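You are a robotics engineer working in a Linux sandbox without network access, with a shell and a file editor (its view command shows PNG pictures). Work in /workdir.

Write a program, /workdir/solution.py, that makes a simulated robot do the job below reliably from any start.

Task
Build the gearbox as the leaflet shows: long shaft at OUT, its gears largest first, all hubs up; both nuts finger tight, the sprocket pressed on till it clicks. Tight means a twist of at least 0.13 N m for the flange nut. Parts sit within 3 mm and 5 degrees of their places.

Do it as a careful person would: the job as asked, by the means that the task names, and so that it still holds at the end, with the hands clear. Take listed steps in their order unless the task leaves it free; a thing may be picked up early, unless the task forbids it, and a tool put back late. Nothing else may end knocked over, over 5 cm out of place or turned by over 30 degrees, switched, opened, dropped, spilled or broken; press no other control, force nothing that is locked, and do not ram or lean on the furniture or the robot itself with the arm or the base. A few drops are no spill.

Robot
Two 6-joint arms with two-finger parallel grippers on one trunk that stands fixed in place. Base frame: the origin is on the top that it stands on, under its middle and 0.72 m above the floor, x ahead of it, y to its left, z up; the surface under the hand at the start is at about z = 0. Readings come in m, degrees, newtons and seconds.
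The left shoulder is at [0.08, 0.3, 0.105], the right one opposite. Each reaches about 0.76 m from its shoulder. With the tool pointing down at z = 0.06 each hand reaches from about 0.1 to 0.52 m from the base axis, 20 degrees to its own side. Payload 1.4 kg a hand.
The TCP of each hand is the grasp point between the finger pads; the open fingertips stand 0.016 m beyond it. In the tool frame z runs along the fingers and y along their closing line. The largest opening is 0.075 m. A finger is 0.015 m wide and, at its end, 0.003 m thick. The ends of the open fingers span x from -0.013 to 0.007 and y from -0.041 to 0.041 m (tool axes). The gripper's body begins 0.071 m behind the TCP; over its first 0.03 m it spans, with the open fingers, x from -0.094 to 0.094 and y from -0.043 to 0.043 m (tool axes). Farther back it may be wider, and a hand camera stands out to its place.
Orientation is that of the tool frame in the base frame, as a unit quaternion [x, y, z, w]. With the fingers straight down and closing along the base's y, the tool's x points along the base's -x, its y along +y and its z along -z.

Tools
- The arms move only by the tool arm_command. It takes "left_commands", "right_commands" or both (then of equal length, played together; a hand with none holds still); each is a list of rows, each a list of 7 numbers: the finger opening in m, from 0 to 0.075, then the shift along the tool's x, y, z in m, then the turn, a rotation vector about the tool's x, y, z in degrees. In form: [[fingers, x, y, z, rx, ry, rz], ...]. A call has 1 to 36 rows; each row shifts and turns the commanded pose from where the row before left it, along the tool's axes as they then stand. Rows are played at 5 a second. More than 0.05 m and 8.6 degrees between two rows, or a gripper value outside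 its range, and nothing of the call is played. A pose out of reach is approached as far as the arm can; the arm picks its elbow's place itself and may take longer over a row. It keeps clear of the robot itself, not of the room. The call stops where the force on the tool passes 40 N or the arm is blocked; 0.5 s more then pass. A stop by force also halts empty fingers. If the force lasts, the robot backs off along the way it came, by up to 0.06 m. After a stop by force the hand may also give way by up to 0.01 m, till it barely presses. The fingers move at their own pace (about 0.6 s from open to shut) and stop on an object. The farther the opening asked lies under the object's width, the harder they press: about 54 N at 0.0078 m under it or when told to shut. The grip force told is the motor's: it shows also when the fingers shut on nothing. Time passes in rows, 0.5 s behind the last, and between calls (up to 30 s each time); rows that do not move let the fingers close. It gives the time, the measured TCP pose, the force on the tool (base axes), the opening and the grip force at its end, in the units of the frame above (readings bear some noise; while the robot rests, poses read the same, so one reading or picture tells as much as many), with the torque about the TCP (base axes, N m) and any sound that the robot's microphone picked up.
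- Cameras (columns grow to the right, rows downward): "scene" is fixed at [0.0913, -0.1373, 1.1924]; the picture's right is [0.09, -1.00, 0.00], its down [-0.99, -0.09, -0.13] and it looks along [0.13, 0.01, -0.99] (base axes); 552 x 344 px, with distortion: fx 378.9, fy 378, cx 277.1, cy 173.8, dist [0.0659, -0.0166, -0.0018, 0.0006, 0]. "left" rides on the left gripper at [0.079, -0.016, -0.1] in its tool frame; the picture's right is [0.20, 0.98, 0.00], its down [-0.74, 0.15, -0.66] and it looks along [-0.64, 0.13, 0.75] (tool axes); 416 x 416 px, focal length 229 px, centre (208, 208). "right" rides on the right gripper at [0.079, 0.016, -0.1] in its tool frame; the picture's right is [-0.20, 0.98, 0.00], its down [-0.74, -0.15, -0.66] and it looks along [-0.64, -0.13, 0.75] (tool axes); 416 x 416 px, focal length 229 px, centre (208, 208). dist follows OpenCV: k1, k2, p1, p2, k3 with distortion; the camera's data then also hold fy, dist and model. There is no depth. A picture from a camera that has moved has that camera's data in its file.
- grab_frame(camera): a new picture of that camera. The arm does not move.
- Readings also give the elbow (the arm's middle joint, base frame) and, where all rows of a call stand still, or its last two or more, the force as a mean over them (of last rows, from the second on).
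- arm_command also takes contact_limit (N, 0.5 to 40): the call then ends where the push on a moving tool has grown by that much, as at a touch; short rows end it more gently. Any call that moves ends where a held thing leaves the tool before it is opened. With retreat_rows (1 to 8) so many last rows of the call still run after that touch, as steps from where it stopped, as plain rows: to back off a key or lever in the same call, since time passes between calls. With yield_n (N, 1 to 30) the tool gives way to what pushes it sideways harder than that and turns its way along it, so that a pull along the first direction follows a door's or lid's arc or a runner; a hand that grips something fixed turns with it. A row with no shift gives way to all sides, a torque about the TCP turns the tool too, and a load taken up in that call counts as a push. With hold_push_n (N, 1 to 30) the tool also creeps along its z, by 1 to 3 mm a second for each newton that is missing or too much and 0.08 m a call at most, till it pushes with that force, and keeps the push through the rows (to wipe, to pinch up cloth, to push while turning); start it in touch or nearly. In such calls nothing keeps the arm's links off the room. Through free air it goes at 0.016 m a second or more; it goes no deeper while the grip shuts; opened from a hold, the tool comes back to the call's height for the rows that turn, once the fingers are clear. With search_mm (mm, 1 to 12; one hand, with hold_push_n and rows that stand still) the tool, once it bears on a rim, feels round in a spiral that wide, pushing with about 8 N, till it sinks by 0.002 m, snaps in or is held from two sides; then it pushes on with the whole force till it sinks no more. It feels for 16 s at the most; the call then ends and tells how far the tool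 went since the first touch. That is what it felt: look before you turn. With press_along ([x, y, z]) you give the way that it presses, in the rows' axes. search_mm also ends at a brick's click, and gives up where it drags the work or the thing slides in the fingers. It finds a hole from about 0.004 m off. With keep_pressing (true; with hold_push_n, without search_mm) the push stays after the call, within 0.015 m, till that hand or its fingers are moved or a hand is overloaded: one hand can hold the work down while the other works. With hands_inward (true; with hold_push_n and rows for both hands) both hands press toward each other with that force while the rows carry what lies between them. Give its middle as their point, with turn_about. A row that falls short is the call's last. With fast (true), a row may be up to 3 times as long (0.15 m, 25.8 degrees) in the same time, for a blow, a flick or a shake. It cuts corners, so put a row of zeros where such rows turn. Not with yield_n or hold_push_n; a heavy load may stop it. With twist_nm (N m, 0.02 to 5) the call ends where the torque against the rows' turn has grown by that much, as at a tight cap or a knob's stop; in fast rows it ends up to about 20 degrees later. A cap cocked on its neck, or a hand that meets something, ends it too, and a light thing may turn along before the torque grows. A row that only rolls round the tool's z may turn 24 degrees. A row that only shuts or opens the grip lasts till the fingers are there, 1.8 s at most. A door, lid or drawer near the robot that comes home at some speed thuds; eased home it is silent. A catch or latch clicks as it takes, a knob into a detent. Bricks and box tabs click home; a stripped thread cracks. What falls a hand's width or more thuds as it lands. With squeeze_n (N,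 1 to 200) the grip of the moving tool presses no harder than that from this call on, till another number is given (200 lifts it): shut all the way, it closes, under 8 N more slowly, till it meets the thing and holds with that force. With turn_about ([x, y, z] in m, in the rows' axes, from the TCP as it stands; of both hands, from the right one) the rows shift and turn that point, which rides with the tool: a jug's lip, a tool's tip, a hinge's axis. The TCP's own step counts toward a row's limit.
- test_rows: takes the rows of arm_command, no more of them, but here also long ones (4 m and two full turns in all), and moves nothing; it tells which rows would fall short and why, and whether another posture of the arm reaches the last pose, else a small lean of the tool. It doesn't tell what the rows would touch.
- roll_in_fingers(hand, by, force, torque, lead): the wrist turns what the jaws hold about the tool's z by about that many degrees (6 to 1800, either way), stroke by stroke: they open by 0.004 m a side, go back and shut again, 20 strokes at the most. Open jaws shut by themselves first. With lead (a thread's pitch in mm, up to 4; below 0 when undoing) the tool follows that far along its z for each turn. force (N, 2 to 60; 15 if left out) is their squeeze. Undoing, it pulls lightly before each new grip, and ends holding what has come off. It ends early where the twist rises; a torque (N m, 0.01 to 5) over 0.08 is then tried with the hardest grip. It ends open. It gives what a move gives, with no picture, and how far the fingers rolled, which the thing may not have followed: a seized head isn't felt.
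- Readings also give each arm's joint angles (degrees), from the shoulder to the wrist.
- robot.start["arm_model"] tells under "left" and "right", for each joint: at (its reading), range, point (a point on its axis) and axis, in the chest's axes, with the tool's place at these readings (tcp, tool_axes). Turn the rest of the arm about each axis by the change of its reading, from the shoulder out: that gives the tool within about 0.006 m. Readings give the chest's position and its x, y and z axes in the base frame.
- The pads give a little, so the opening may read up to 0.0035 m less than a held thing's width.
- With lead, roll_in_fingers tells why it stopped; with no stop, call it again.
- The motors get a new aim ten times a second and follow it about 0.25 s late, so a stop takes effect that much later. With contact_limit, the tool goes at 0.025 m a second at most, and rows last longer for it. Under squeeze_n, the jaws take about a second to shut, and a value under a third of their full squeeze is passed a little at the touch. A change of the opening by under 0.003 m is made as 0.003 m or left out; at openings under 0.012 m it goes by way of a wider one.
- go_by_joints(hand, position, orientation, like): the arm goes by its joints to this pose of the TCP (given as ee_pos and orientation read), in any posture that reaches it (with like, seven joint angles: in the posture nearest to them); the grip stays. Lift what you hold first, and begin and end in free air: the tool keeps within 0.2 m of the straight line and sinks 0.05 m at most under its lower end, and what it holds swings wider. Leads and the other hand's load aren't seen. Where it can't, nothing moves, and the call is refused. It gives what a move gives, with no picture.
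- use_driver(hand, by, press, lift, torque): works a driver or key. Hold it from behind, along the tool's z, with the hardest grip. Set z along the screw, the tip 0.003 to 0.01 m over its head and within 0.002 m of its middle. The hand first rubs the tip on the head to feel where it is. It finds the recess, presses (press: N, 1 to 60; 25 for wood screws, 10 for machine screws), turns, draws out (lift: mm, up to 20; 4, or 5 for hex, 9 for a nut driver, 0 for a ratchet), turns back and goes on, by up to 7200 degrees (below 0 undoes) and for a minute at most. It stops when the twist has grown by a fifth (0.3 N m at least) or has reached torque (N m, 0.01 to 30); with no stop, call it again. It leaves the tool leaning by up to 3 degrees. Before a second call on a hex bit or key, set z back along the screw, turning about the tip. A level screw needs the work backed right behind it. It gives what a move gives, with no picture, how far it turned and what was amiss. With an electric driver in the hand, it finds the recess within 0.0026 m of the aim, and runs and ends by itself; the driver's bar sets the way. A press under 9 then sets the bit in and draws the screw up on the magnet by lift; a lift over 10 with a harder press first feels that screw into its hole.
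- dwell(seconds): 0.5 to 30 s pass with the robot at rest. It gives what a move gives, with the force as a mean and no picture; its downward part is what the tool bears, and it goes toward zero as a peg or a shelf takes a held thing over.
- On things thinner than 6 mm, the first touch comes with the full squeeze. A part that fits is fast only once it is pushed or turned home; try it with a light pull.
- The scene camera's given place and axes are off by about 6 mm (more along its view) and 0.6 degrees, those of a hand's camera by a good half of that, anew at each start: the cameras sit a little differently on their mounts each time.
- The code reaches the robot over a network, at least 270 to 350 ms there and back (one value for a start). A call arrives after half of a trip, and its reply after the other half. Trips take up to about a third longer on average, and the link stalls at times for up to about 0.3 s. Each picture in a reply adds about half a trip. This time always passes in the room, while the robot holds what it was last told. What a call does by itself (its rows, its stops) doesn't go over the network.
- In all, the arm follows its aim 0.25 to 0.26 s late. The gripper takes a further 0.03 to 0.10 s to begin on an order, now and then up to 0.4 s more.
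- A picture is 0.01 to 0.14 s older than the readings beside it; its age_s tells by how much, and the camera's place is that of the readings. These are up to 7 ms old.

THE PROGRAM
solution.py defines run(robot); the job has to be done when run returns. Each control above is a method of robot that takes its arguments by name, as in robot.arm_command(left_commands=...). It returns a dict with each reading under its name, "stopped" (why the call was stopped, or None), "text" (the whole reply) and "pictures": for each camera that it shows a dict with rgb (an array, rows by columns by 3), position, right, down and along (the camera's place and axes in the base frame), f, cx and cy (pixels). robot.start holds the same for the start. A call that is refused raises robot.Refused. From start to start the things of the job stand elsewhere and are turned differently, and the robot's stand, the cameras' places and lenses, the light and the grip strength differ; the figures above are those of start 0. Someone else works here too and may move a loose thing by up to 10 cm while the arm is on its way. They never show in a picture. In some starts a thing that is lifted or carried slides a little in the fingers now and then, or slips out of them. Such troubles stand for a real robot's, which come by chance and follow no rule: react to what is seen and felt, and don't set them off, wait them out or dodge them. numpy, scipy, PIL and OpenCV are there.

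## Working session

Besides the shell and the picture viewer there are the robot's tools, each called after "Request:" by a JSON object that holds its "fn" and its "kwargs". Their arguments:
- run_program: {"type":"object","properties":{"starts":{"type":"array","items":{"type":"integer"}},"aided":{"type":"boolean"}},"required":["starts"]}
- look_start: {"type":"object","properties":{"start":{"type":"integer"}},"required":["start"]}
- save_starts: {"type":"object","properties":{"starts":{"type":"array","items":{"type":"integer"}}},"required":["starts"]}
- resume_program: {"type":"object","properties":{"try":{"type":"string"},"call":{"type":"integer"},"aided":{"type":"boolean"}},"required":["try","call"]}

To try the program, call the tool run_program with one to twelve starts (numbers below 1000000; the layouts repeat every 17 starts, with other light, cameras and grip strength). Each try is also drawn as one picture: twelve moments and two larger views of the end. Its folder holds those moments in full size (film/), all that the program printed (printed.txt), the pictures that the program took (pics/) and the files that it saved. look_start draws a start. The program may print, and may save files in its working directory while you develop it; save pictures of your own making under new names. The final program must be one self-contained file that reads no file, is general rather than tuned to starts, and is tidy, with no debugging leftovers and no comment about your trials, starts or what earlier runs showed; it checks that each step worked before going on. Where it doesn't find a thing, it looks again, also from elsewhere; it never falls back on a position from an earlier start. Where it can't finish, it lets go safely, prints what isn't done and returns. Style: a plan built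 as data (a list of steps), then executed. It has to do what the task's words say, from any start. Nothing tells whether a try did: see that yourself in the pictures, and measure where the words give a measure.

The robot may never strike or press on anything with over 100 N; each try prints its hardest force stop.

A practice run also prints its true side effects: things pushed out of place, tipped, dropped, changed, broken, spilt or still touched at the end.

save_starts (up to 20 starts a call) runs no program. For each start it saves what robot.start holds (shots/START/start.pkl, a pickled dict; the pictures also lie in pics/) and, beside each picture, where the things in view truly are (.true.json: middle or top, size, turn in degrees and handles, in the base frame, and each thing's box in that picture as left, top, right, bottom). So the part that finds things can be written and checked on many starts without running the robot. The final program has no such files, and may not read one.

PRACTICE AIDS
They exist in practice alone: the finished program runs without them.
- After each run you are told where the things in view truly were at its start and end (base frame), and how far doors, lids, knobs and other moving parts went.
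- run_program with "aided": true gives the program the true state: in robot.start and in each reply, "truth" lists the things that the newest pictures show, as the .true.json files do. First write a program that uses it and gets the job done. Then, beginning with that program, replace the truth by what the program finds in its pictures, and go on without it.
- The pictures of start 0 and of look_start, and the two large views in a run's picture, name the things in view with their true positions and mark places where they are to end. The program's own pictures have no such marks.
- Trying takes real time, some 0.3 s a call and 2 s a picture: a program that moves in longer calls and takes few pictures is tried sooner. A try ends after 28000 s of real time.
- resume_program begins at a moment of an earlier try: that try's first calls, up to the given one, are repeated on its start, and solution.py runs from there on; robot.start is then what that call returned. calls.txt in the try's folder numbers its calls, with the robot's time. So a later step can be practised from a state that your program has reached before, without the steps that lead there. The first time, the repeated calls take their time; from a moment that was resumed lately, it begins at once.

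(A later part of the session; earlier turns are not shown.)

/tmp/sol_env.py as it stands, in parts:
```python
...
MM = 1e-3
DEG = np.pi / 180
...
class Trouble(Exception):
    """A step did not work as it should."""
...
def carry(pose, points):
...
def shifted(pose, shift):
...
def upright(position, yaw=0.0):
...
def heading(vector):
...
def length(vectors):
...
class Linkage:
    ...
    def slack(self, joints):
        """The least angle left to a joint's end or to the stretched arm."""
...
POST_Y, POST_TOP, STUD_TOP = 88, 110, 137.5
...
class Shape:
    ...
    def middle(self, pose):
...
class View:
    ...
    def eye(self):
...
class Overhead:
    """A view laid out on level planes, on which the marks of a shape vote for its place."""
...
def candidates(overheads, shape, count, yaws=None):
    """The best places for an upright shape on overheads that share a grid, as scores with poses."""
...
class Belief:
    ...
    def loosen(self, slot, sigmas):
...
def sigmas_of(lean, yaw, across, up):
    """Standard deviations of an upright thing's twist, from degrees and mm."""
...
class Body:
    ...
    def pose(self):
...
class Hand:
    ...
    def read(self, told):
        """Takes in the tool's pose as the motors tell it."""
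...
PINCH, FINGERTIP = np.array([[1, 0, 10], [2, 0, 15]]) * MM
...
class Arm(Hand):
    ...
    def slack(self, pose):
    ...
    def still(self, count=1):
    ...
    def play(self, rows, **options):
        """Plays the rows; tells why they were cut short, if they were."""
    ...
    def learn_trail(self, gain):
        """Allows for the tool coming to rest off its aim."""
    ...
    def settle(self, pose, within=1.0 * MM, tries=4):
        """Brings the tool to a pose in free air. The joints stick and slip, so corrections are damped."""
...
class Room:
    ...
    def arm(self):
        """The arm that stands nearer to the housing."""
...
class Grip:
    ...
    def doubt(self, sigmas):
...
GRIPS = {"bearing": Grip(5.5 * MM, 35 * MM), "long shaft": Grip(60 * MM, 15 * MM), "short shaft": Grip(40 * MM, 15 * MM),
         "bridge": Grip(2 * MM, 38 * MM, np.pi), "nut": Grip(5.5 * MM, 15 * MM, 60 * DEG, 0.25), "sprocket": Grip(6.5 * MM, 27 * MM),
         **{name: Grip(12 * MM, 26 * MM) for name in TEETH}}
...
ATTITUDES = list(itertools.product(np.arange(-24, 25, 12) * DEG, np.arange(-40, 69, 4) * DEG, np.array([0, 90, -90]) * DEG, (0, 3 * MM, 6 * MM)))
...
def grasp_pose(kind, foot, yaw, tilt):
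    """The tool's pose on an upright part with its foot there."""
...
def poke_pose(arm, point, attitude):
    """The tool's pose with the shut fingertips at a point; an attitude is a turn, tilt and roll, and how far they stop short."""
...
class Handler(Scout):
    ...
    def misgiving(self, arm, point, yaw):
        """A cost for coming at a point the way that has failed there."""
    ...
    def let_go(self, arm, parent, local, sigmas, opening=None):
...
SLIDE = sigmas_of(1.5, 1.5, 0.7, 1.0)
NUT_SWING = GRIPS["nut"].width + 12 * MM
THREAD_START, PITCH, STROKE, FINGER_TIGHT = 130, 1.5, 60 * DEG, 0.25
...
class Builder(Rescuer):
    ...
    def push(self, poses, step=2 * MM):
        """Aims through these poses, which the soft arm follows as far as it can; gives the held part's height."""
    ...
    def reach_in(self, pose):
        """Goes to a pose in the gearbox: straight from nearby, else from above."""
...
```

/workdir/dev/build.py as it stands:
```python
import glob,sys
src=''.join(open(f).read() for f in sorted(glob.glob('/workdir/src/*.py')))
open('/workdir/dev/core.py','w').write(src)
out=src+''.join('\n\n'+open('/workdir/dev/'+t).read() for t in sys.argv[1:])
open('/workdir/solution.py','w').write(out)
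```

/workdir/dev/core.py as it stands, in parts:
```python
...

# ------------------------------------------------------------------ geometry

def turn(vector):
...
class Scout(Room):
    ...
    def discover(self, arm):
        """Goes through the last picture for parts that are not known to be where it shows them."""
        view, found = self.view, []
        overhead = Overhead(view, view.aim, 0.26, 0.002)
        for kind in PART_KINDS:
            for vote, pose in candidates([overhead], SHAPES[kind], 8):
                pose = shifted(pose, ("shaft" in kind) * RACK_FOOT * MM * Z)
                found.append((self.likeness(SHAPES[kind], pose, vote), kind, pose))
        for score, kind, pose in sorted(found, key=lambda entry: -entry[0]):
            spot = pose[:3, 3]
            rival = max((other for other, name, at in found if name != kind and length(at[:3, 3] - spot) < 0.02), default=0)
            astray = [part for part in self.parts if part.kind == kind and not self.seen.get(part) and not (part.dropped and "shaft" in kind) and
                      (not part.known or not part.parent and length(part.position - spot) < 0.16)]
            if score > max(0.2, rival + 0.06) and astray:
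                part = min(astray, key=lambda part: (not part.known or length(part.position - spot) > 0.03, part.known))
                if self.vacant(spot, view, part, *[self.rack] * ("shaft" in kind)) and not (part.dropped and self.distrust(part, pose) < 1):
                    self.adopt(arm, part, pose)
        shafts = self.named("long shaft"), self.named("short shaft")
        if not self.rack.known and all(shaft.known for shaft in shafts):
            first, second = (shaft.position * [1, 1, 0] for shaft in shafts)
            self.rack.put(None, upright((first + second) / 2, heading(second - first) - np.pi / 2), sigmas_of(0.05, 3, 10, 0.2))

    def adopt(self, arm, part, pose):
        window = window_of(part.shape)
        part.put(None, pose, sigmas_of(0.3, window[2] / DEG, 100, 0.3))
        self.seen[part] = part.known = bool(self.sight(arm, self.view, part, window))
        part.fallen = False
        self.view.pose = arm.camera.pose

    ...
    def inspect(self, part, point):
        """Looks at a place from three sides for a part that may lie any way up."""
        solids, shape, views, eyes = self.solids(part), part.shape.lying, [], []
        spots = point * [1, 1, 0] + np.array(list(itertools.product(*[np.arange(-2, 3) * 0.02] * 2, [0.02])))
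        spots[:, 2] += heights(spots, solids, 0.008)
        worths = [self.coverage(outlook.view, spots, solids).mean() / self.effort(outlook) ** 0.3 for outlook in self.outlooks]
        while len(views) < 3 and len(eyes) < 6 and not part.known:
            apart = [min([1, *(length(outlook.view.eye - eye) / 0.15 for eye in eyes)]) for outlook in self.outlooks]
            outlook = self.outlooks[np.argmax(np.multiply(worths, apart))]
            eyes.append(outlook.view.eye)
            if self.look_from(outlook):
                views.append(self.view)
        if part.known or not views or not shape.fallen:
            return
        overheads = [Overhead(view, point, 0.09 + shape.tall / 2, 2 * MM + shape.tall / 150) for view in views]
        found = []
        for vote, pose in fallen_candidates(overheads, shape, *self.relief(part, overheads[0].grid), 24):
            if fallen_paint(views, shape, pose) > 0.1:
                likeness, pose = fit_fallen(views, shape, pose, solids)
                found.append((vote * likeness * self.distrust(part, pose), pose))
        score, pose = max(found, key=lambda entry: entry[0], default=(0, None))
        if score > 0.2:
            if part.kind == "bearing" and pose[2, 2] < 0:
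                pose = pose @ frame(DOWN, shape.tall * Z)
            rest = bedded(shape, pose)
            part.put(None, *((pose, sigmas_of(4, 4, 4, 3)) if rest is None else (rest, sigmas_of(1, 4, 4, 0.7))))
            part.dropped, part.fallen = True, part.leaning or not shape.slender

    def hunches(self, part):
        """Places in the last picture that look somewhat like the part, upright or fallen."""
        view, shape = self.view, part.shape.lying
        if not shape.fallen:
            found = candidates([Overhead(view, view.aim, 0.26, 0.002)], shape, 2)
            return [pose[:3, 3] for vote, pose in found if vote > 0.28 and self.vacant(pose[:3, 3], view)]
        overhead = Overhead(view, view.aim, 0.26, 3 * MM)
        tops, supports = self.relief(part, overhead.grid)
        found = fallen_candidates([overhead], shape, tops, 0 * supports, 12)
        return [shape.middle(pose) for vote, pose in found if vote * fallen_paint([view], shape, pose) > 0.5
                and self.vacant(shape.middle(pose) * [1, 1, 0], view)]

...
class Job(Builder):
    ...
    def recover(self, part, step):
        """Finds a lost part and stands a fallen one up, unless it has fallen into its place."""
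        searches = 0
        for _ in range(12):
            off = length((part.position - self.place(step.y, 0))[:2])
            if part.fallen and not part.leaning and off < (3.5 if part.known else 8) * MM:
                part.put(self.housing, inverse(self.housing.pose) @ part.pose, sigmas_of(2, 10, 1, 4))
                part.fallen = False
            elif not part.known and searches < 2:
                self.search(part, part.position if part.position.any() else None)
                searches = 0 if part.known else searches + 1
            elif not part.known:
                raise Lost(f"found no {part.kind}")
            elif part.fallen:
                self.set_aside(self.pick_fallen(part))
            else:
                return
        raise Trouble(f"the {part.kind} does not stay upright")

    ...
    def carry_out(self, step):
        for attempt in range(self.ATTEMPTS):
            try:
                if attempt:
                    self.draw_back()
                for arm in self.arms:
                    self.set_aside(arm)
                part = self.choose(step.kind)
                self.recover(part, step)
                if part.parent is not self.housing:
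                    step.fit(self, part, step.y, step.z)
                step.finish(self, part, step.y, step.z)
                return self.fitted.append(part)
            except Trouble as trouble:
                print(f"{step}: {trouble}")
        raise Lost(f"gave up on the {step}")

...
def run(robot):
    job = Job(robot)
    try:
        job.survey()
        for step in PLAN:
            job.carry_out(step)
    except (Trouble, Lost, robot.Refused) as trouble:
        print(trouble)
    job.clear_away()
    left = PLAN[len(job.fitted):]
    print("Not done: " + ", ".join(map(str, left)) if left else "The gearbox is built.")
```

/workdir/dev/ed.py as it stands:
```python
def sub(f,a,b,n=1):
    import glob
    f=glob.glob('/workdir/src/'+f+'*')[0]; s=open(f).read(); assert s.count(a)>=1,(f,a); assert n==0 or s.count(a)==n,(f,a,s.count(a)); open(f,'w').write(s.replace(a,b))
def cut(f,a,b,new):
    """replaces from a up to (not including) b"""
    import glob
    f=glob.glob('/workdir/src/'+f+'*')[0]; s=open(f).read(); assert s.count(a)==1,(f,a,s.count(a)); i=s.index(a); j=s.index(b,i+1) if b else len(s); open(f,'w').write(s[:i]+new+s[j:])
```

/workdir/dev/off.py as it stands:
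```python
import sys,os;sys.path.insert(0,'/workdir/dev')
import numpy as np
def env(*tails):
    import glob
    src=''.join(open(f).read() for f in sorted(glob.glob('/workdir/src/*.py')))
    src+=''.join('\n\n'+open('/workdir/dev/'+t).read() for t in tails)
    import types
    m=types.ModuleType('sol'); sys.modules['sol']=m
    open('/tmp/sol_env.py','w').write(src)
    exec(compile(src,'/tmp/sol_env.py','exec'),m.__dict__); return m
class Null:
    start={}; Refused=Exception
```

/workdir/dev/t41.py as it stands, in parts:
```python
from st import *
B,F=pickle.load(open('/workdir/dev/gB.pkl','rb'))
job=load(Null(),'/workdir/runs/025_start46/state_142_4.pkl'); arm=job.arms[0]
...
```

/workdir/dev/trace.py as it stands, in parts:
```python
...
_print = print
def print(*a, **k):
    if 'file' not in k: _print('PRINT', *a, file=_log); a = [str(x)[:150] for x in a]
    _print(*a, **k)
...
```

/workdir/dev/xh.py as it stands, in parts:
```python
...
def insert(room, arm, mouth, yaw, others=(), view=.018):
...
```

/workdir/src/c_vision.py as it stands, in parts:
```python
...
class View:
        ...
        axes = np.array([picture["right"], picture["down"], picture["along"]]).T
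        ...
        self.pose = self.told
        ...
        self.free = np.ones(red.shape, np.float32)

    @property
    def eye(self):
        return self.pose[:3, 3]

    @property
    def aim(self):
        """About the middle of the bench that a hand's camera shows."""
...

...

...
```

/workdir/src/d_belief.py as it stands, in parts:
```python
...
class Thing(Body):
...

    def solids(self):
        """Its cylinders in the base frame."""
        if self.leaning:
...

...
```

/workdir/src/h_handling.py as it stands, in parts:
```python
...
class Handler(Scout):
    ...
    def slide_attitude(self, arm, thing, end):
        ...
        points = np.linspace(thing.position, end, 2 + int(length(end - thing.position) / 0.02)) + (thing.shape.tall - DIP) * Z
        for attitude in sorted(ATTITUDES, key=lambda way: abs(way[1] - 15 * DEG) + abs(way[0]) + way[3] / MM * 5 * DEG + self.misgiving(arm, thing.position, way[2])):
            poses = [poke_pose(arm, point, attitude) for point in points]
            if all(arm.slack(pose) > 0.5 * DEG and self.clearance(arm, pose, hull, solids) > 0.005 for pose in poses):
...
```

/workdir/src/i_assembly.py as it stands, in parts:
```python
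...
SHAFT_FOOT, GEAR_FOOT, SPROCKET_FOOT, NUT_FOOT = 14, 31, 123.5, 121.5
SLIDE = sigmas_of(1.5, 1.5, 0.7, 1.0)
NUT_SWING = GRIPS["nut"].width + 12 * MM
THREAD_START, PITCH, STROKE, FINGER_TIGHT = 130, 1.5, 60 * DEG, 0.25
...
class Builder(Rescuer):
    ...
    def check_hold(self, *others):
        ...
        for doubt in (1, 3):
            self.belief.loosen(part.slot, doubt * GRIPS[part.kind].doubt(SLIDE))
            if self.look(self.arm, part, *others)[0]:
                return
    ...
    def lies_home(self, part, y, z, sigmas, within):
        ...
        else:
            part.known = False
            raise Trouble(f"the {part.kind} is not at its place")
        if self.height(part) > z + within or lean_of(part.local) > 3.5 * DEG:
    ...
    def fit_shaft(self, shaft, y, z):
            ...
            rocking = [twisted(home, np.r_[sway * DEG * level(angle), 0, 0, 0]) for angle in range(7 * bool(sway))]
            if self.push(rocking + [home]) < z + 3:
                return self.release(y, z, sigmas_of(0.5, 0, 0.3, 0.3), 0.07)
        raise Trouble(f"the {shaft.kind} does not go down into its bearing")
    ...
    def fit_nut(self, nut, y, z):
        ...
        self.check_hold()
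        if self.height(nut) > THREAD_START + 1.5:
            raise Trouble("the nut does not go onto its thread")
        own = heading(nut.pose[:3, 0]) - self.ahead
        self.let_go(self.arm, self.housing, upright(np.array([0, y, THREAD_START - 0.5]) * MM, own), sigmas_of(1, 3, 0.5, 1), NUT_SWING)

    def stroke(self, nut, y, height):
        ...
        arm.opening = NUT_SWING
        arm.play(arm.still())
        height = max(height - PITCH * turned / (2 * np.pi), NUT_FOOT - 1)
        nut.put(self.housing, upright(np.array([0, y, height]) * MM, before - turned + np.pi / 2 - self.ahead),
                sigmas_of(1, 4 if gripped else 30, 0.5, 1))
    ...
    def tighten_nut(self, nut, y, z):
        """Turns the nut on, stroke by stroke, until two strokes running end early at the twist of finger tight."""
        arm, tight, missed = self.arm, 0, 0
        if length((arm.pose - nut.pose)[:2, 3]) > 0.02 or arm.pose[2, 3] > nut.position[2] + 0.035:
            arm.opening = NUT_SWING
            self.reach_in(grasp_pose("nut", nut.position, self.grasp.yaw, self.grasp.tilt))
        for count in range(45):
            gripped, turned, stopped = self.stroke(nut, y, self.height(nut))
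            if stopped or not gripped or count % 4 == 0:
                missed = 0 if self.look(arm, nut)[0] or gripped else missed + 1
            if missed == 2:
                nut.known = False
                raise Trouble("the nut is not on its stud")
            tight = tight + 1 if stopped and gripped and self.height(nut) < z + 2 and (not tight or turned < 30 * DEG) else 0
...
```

View /workdir/v/b.png

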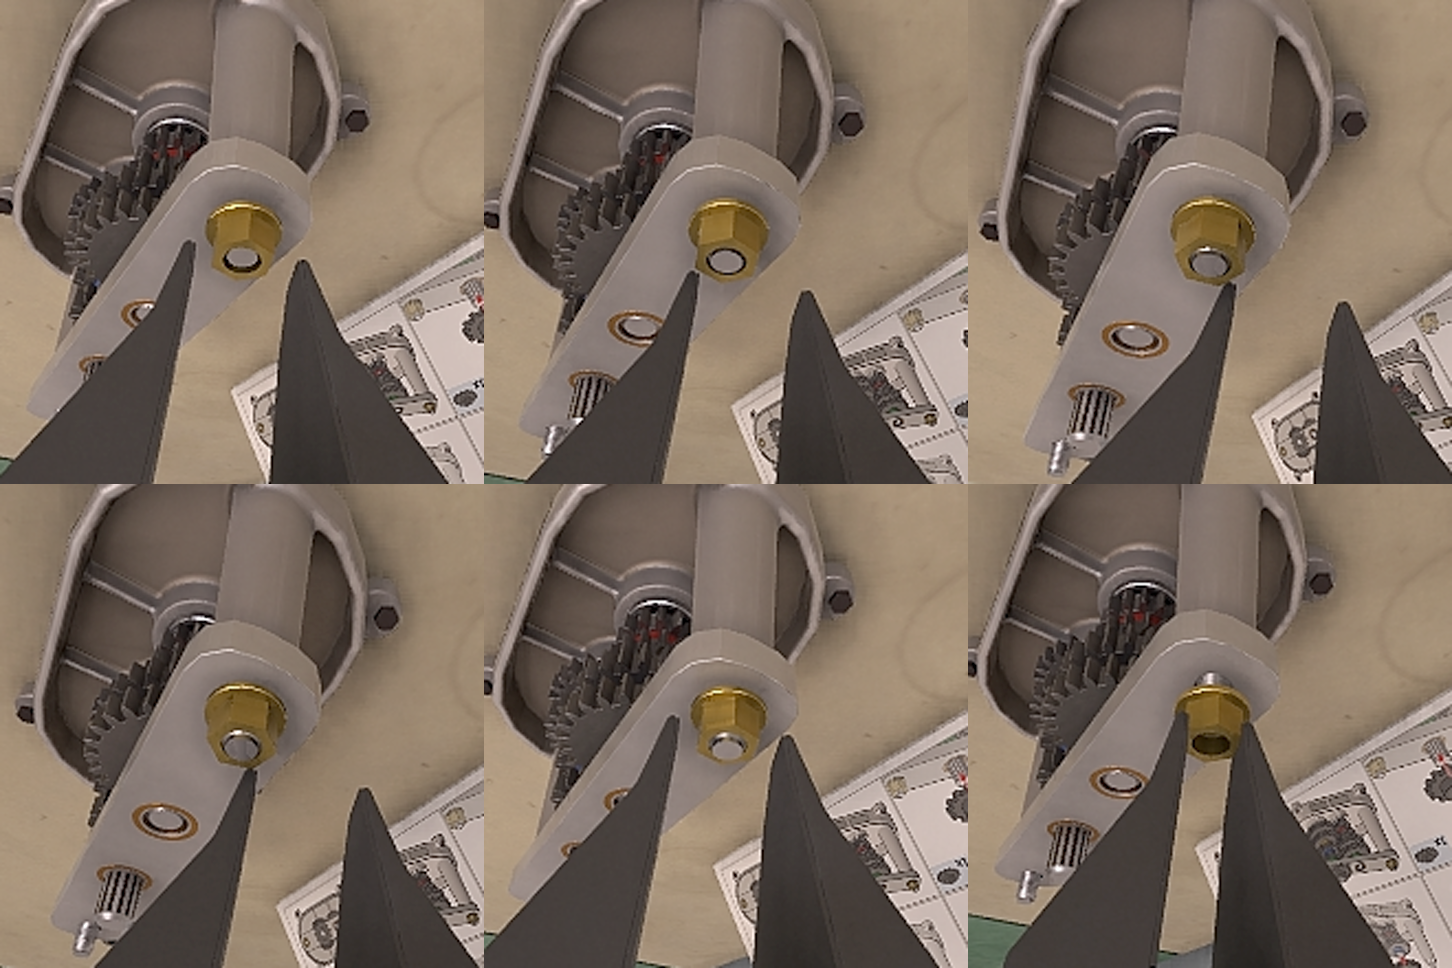

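```bash
cd /workdir/dev; cat > /tmp/e.py <<'EOF'
import sys; sys.path.insert(0,'/workdir/dev')
from ed import *
# nut
sub('i_','''        if self.height(nut) > THREAD_START + 1.5:
            raise Trouble("the nut does not go onto its thread")
        own = heading(nut.pose[:3, 0]) - self.ahead
        self.let_go(self.arm, self.housing, upright(np.array([0, y, THREAD_START - 0.5]) * MM, own), sigmas_of(1, 3, 0.5, 1), NUT_SWING)
''','''        height, own = self.height(nut), heading(nut.pose[:3, 0]) - self.ahead
        if height > STUD_TOP - 3.5:
            raise Trouble("the nut does not go onto its stud")
        self.let_go(self.arm, self.housing, upright(np.array([0, y, max(height - 1, THREAD_START - 0.5)]) * MM, own), sigmas_of(1, 3, 0.5, 1), NUT_SWING)
''')
sub('i_','''        arm.play(arm.still())
        height = max(''','''        arm.play(arm.still())
        arm.learn_trail(0.5)
        height = max(''')
cut('i_','''        arm, tight, missed = self.arm, 0, 0''','''            gripped, turned, stopped = self.stroke''','''        arm, tight, missed = self.arm, 0, 0
        gripped = length(carry(arm.pose, PINCH) - nut.shape.middle(nut.pose)) < 0.012
        for count in range(45):
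            if not gripped:
                arm.opening, about = NUT_SWING, grasp_pose("nut", nut.position, self.grasp.yaw, self.grasp.tilt)
                self.reach_in(shifted(about, 0.012 * Z))
                arm.settle(about)
''')
# shaft
sub('i_','''            self.belief.loosen(part.slot, doubt * GRIPS[part.kind].doubt(SLIDE))
''','''            self.belief.loosen(part.slot, doubt * GRIPS[part.kind].doubt(SHAFT_SLIDE if part.shape.slender else SLIDE))
''')
sub('i_','SLIDE = sigmas_of(1.5, 1.5, 0.7, 1.0)\n','SLIDE, SHAFT_SLIDE = sigmas_of(1.5, 1.5, 0.7, 1.0), sigmas_of(1.5, 1.5, 1.0, 3.0)\n')
sub('i_','''            if self.push(rocking + [home]) < z + 3:
''','''            if self.push(rocking + [home]) < z + 3 + 2.5 * sway:
''')
# slide
cut('h_','''        for attitude in sorted(ATTITUDES''','''            poses = [poke_pose''','''
        def awkwardness(attitude):
            yaw, tilt, roll, short = attitude
            strain = 8 * max(4 * DEG - arm.slack(poke_pose(arm, points[0], attitude)), 0)
            return abs(tilt - 15 * DEG) + abs(yaw) + short / MM * 5 * DEG + strain + self.misgiving(arm, thing.position, roll)

        for attitude in sorted(ATTITUDES, key=awkwardness):
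''')
# search
sub('g_','''            if score > max(0.2, rival + 0.06) and astray:
''','''            if score > max(0.2, rival + 0.06) and astray:
                if score > rival + 0.3:
                    self.forget_others(kind, spot)
''')
sub('g_','''    def adopt(self''','''    def forget_others(self, kind, spot):
        """Forgets a loose part of another kind that was believed to stand there."""
        for part in self.parts:
            if part.kind != kind and not part.parent and not part.fallen and length(part.position - spot) < 0.02:
                part.local, part.known = np.eye(4), False

    def adopt(self''')
sub('g_','''        if part.known or not views or not shape.fallen:
''','''        if part.known or not views or not part.may_have_fallen:
''')
sub('g_','''        view, shape = self.view, part.shape.lying
        if not shape.fallen:
            found = candidates([Overhead(view, view.aim, 0.26, 0.002)], shape, 2)
''','''        view, shape = self.view, part.shape.lying
        if not part.may_have_fallen:
            found = candidates([Overhead(view, view.aim, 0.26, 0.002)], shape, 2)
''')
sub('d_','''    def solids(self):
''','''    @property
    def may_have_fallen(self):
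        return self.shape.fallen and (self.dropped or self.shape.slender)

    def solids(self):
''')
sub('j_','''                searches = 0 if part.known else searches + 1
''','''                searches, part.dropped = (0, part.dropped) if part.known else (searches + 1, True)
''')
sub('j_','searches < 2:','searches < 3:')
sub('a_','''# ------------------------------------------------------------------ geometry
''','''SETBACKS = (Trouble, ValueError, LookupError, cv2.error)


# ------------------------------------------------------------------ geometry
''')
sub('j_','''            except Trouble as trouble:
                print(f"{step}''','''            except SETBACKS as trouble:
                print(f"{step}''')
sub('j_','''            except Trouble as trouble:
                print(trouble)''','''            except SETBACKS as trouble:
                print(trouble)''')
sub('j_','except (Trouble, Lost, robot.Refused) as','except (*SETBACKS, Lost, robot.Refused) as')
EOF
python /tmp/e.py; python - <<'EOF'
s=open('/workdir/dev/trace.py').read()
s=s.replace("""    if 'file' not in k: _print('PRINT'""","""    if sys.exc_info()[0] and sys.exc_info()[0].__name__ not in ('Trouble', 'Lost'): import traceback; _print('   !! CRASH', traceback.format_exc(), file=_log)
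    if 'file' not in k: _print('PRINT'""")
open('/workdir/dev/trace.py','w').write(s)
EOF
cat x18.py x16.py x14.py; grep -n "dropped" ../src/*.py
```

```text
def run(robot):
    job=load(robot,'/workdir/runs/025_start43/state_97_1.pkl'); job.idle={a:GUARDED_PLINTH+[*a.foot,0] for a in job.arms}
    thing=max((t for t in job.things if t.kind=='bearing'),key=lambda t:t.position[0]); arm=job.arms[0]
    _f=Arm.follow
    def follow(s,poses,step=.045,rest=1):
        if len(poses)>12 and step==.01:
            def show(tag):
                job.look(arm,thing); print(tag,mm(carry(arm.pose,FINGERTIP)),mm(thing.position),tr(job,thing),arm.force)
            show('down')
            for k in range(0,len(poses),5):
                _f(s,poses[k:k+5],step,0); job.belief.loosen(thing.slot,sigmas_of(0,0,10,0)); show(k)
        else: _f(s,poses,step,rest)
    Arm.follow=follow
    try: print(job.slide(thing))
    except Trouble as e: print(e)
    pickle.dump(SHOTS,open('shots.pkl','wb'))
# ---- drop tests: flipped parts on the bench
def inject(job, part, rng, pitch):
    for tilt, arm in itertools.product(np.array([45, -36, 40, -30, 30, -24, 15]) * DEG, job.arms):
        g = job.best_grasp(arm, part, job.berth_of(part), tilt)
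        if not g or g.cost > 5: continue
        want = tilt - np.sign(tilt) * pitch; goal = None
        hull = hull_balls(arm.side, OPEN); sol = job.solids(part); spots = job.free_spots(part, [arm])[:8]
        for h, s, dy in itertools.product((.06, .08, .1, .12, .14, .16, .19), spots, (0, 90, -90, 70, -70, 45, -45, 20, -20)):
            p = frame(tool_axes(heading(s - arm.foot) + dy * DEG, want), s + h * Z)
            if arm.slack(p) > 3 * DEG and job.clearance(arm, p, hull, sol) > .012 and job.column(arm, p, .22): goal = p; break
        if goal is None: continue
        job.pick(part, g); job.travel(arm, goal); arm.set_opening(OPEN); arm.play(arm.still(4)); arm.set_opening(0); job.robot.grab_frame(camera='scene')
        log('DROP', part.kind, round(pitch / DEG), mm(goal[:3, 3]), tr(job, part)); return True
    log('NODROP', part.kind)
def run(robot):
    robot = Tap(robot); job = Job(robot); rng = np.random.default_rng(int(robot.start['left_ee_pos'][0] * 1e5))
    try:
        job.survey()
        parts = [p for p in job.parts if p.known and 'shaft' not in p.kind]; rng.shuffle(parts); count = 0
        for part in parts:
            if count >= 7: break
            save(job, str(count)); log('==', part.kind, job.arm.reply['t'], 'call', robot.n)
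            try:
                if not inject(job, part, rng, (90 if part.kind == 'bearing' else rng.uniform(115, 150)) * DEG): continue
            except Trouble as e: log('PRINT inject', e)
            count += 1; n0 = robot.n; ok = False
            for attempt in range(5):
                try:
                    job.draw_back()
                    for arm in job.arms: job.set_aside(arm)
                    job.recover(part, PLAN[0]); ok = True; break
                except Trouble as e: log('PRINT', e)
                except Lost as e: log('PRINT', e); break
            job.draw_back(); robot.grab_frame(camera='scene')
            log('RESULT', part.kind, ok, 'calls', robot.n - n0, mm(part.position), tr(job, part))
    finally: pickle.dump(SHOTS, open('shots.pkl', 'wb'))
# ---- injected drops during the real plan
RNG = None; DONE = set(); STOP_AFTER = 16
_take = Builder.take
def modes(job):
    global RNG, MODES
    if RNG is None:
        RNG = np.random.default_rng(int(job.robot.start['left_ee_pos'][0] * 1e5))
        MODES = {k: 'in' for k in RNG.choice([0, 1, 4, 5, 6, 7, 8, 9, 10, 11, 13, 14, 15], 6, replace=False)}
        MODES[2] = RNG.choice(['plain', 'plain', 'in']); MODES[3] = RNG.choice(['plain', 'plain', 'in'])
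    return MODES
def take2(job, part, berth):
    _take(job, part, berth); k = len(job.fitted); mode = modes(job).get(k); arm = job.arm; rng = RNG
    if not mode or k in DONE: return
    DONE.add(k); spot = part.position * [1, 1, 0]; goal = None
    if mode == 'plain': goal = arm.lifted(arm.pose, arm.pose[2, 3] + .07); goal = twisted(goal, np.r_[rng.normal(0, 4, 2) * DEG, 0, rng.normal(0, .006, 2), 0])
    elif mode == 'in':
        spot = job.place(rng.uniform(-70, 70), 0) + rng.uniform(-.06, .02) * level(job.ahead); goal = arm.lifted(frame(tool_axes(job.ahead, .2), spot), .17 + .04 * ('shaft' in part.kind))
    else:
        want = job.grasp.tilt - (rng.uniform(85, 95) if mode == 'edge' else rng.uniform(115, 130)) * DEG
        for s, h, dy in itertools.product([spot] + job.free_spots(part, [arm]), (.035, .05, .07, .09, .11), (90, -90, 70, -70)):
            p = frame(tool_axes(heading(s - arm.foot) + dy * DEG, want), s + h * Z)
            if arm.slack(p) > 3 * DEG and job.clearance(arm, p, job.hull(arm), job.solids(part)) > .006 and job.column(arm, p, .19): goal, spot = p, s; break
    if goal is None: goal = arm.lifted(arm.pose, .1)
    if mode == 'plain': arm.follow(job.column(arm, arm.pose, goal[2, 3])[1:] + [goal])
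    else: job.travel(arm, goal)
    arm.set_opening(OPEN); arm.play(arm.still(4)); arm.follow([arm.lifted(arm.pose, max(arm.pose[2, 3], .17))]); arm.set_opening(0); job.robot.grab_frame(camera='scene')
    log('DROP', part.kind, mode, mm(spot), tr(job, part))
    raise Trouble('injected drop')
Builder.take = take2
../src/d_belief.py:91:        self.known = self.dropped = self.fallen = False
../src/d_belief.py:103:        return self.shape.fallen and (self.dropped or self.shape.slender)
../src/g_search.py:117:            astray = [part for part in self.parts if part.kind == kind and not self.seen.get(part) and not (part.dropped and "shaft" in kind) and
../src/g_search.py:123:                if self.vacant(spot, view, part, *[self.rack] * ("shaft" in kind)) and not (part.dropped and self.distrust(part, pose) < 1):
../src/g_search.py:202:        poses = [wrong for thing, wrong in self.mistakes if thing is part and part.dropped]
../src/g_search.py:232:            part.dropped, part.fallen = True, part.leaning or not shape.slender
../src/h_handling.py:182:            if thing.dropped:
../src/j_plan.py:61:                searches, part.dropped = (0, part.dropped) if part.known else (searches + 1, True)
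../src/j_plan.py:77:                arm.held, part.known, part.dropped, part.fallen = None, False, True, True
```

```bash
cd /workdir/dev; cat > /tmp/e.py <<'EOF'
import sys; sys.path.insert(0,'/workdir/dev')
from ed import *
sub('i_','''            part.known = False
            raise Trouble(f"the {part.kind} is not at its place")''','''            part.known, part.dropped = False, True
            raise Trouble(f"the {part.kind} is not at its place")''')
sub('i_','''                nut.known = False
''','''                nut.known, nut.dropped = False, True
''')
EOF
python /tmp/e.py; python build.py common.py trace.py; export OMP_NUM_THREADS=1 OPENBLAS_NUM_THREADS=1; (timeout 400 python fake.py "[9]" 1 & timeout 400 python fake.py "[0,14]" 1; wait)
```

```text
0 100 t=534 cpu=38 r0 l-25+r0 r-30 r-25 r-5 r-25 r-20 r-10 r-5 r-10 r-5 r-10 r0 r-15 r-20 r-20
9 109 t=611 cpu=51 l-40+l0 <l [823. 235.]>[672. 366.] [-24.  64.  90.   3.]>+l-40 l-40 l-30 l-15 l-25(11) l-15 l-15 l-15 r0+l-15 l-15 l-15 l-25 l-15 l-15 r0+l-15
14 114 t=515 cpu=44 l-5 l-35 l-25 l-20 l-5 l-40 l-10 l-10 l-5 r0(19)+l-10 l-5 l-10 l0(16) l-20(14) l-15 l-10
```

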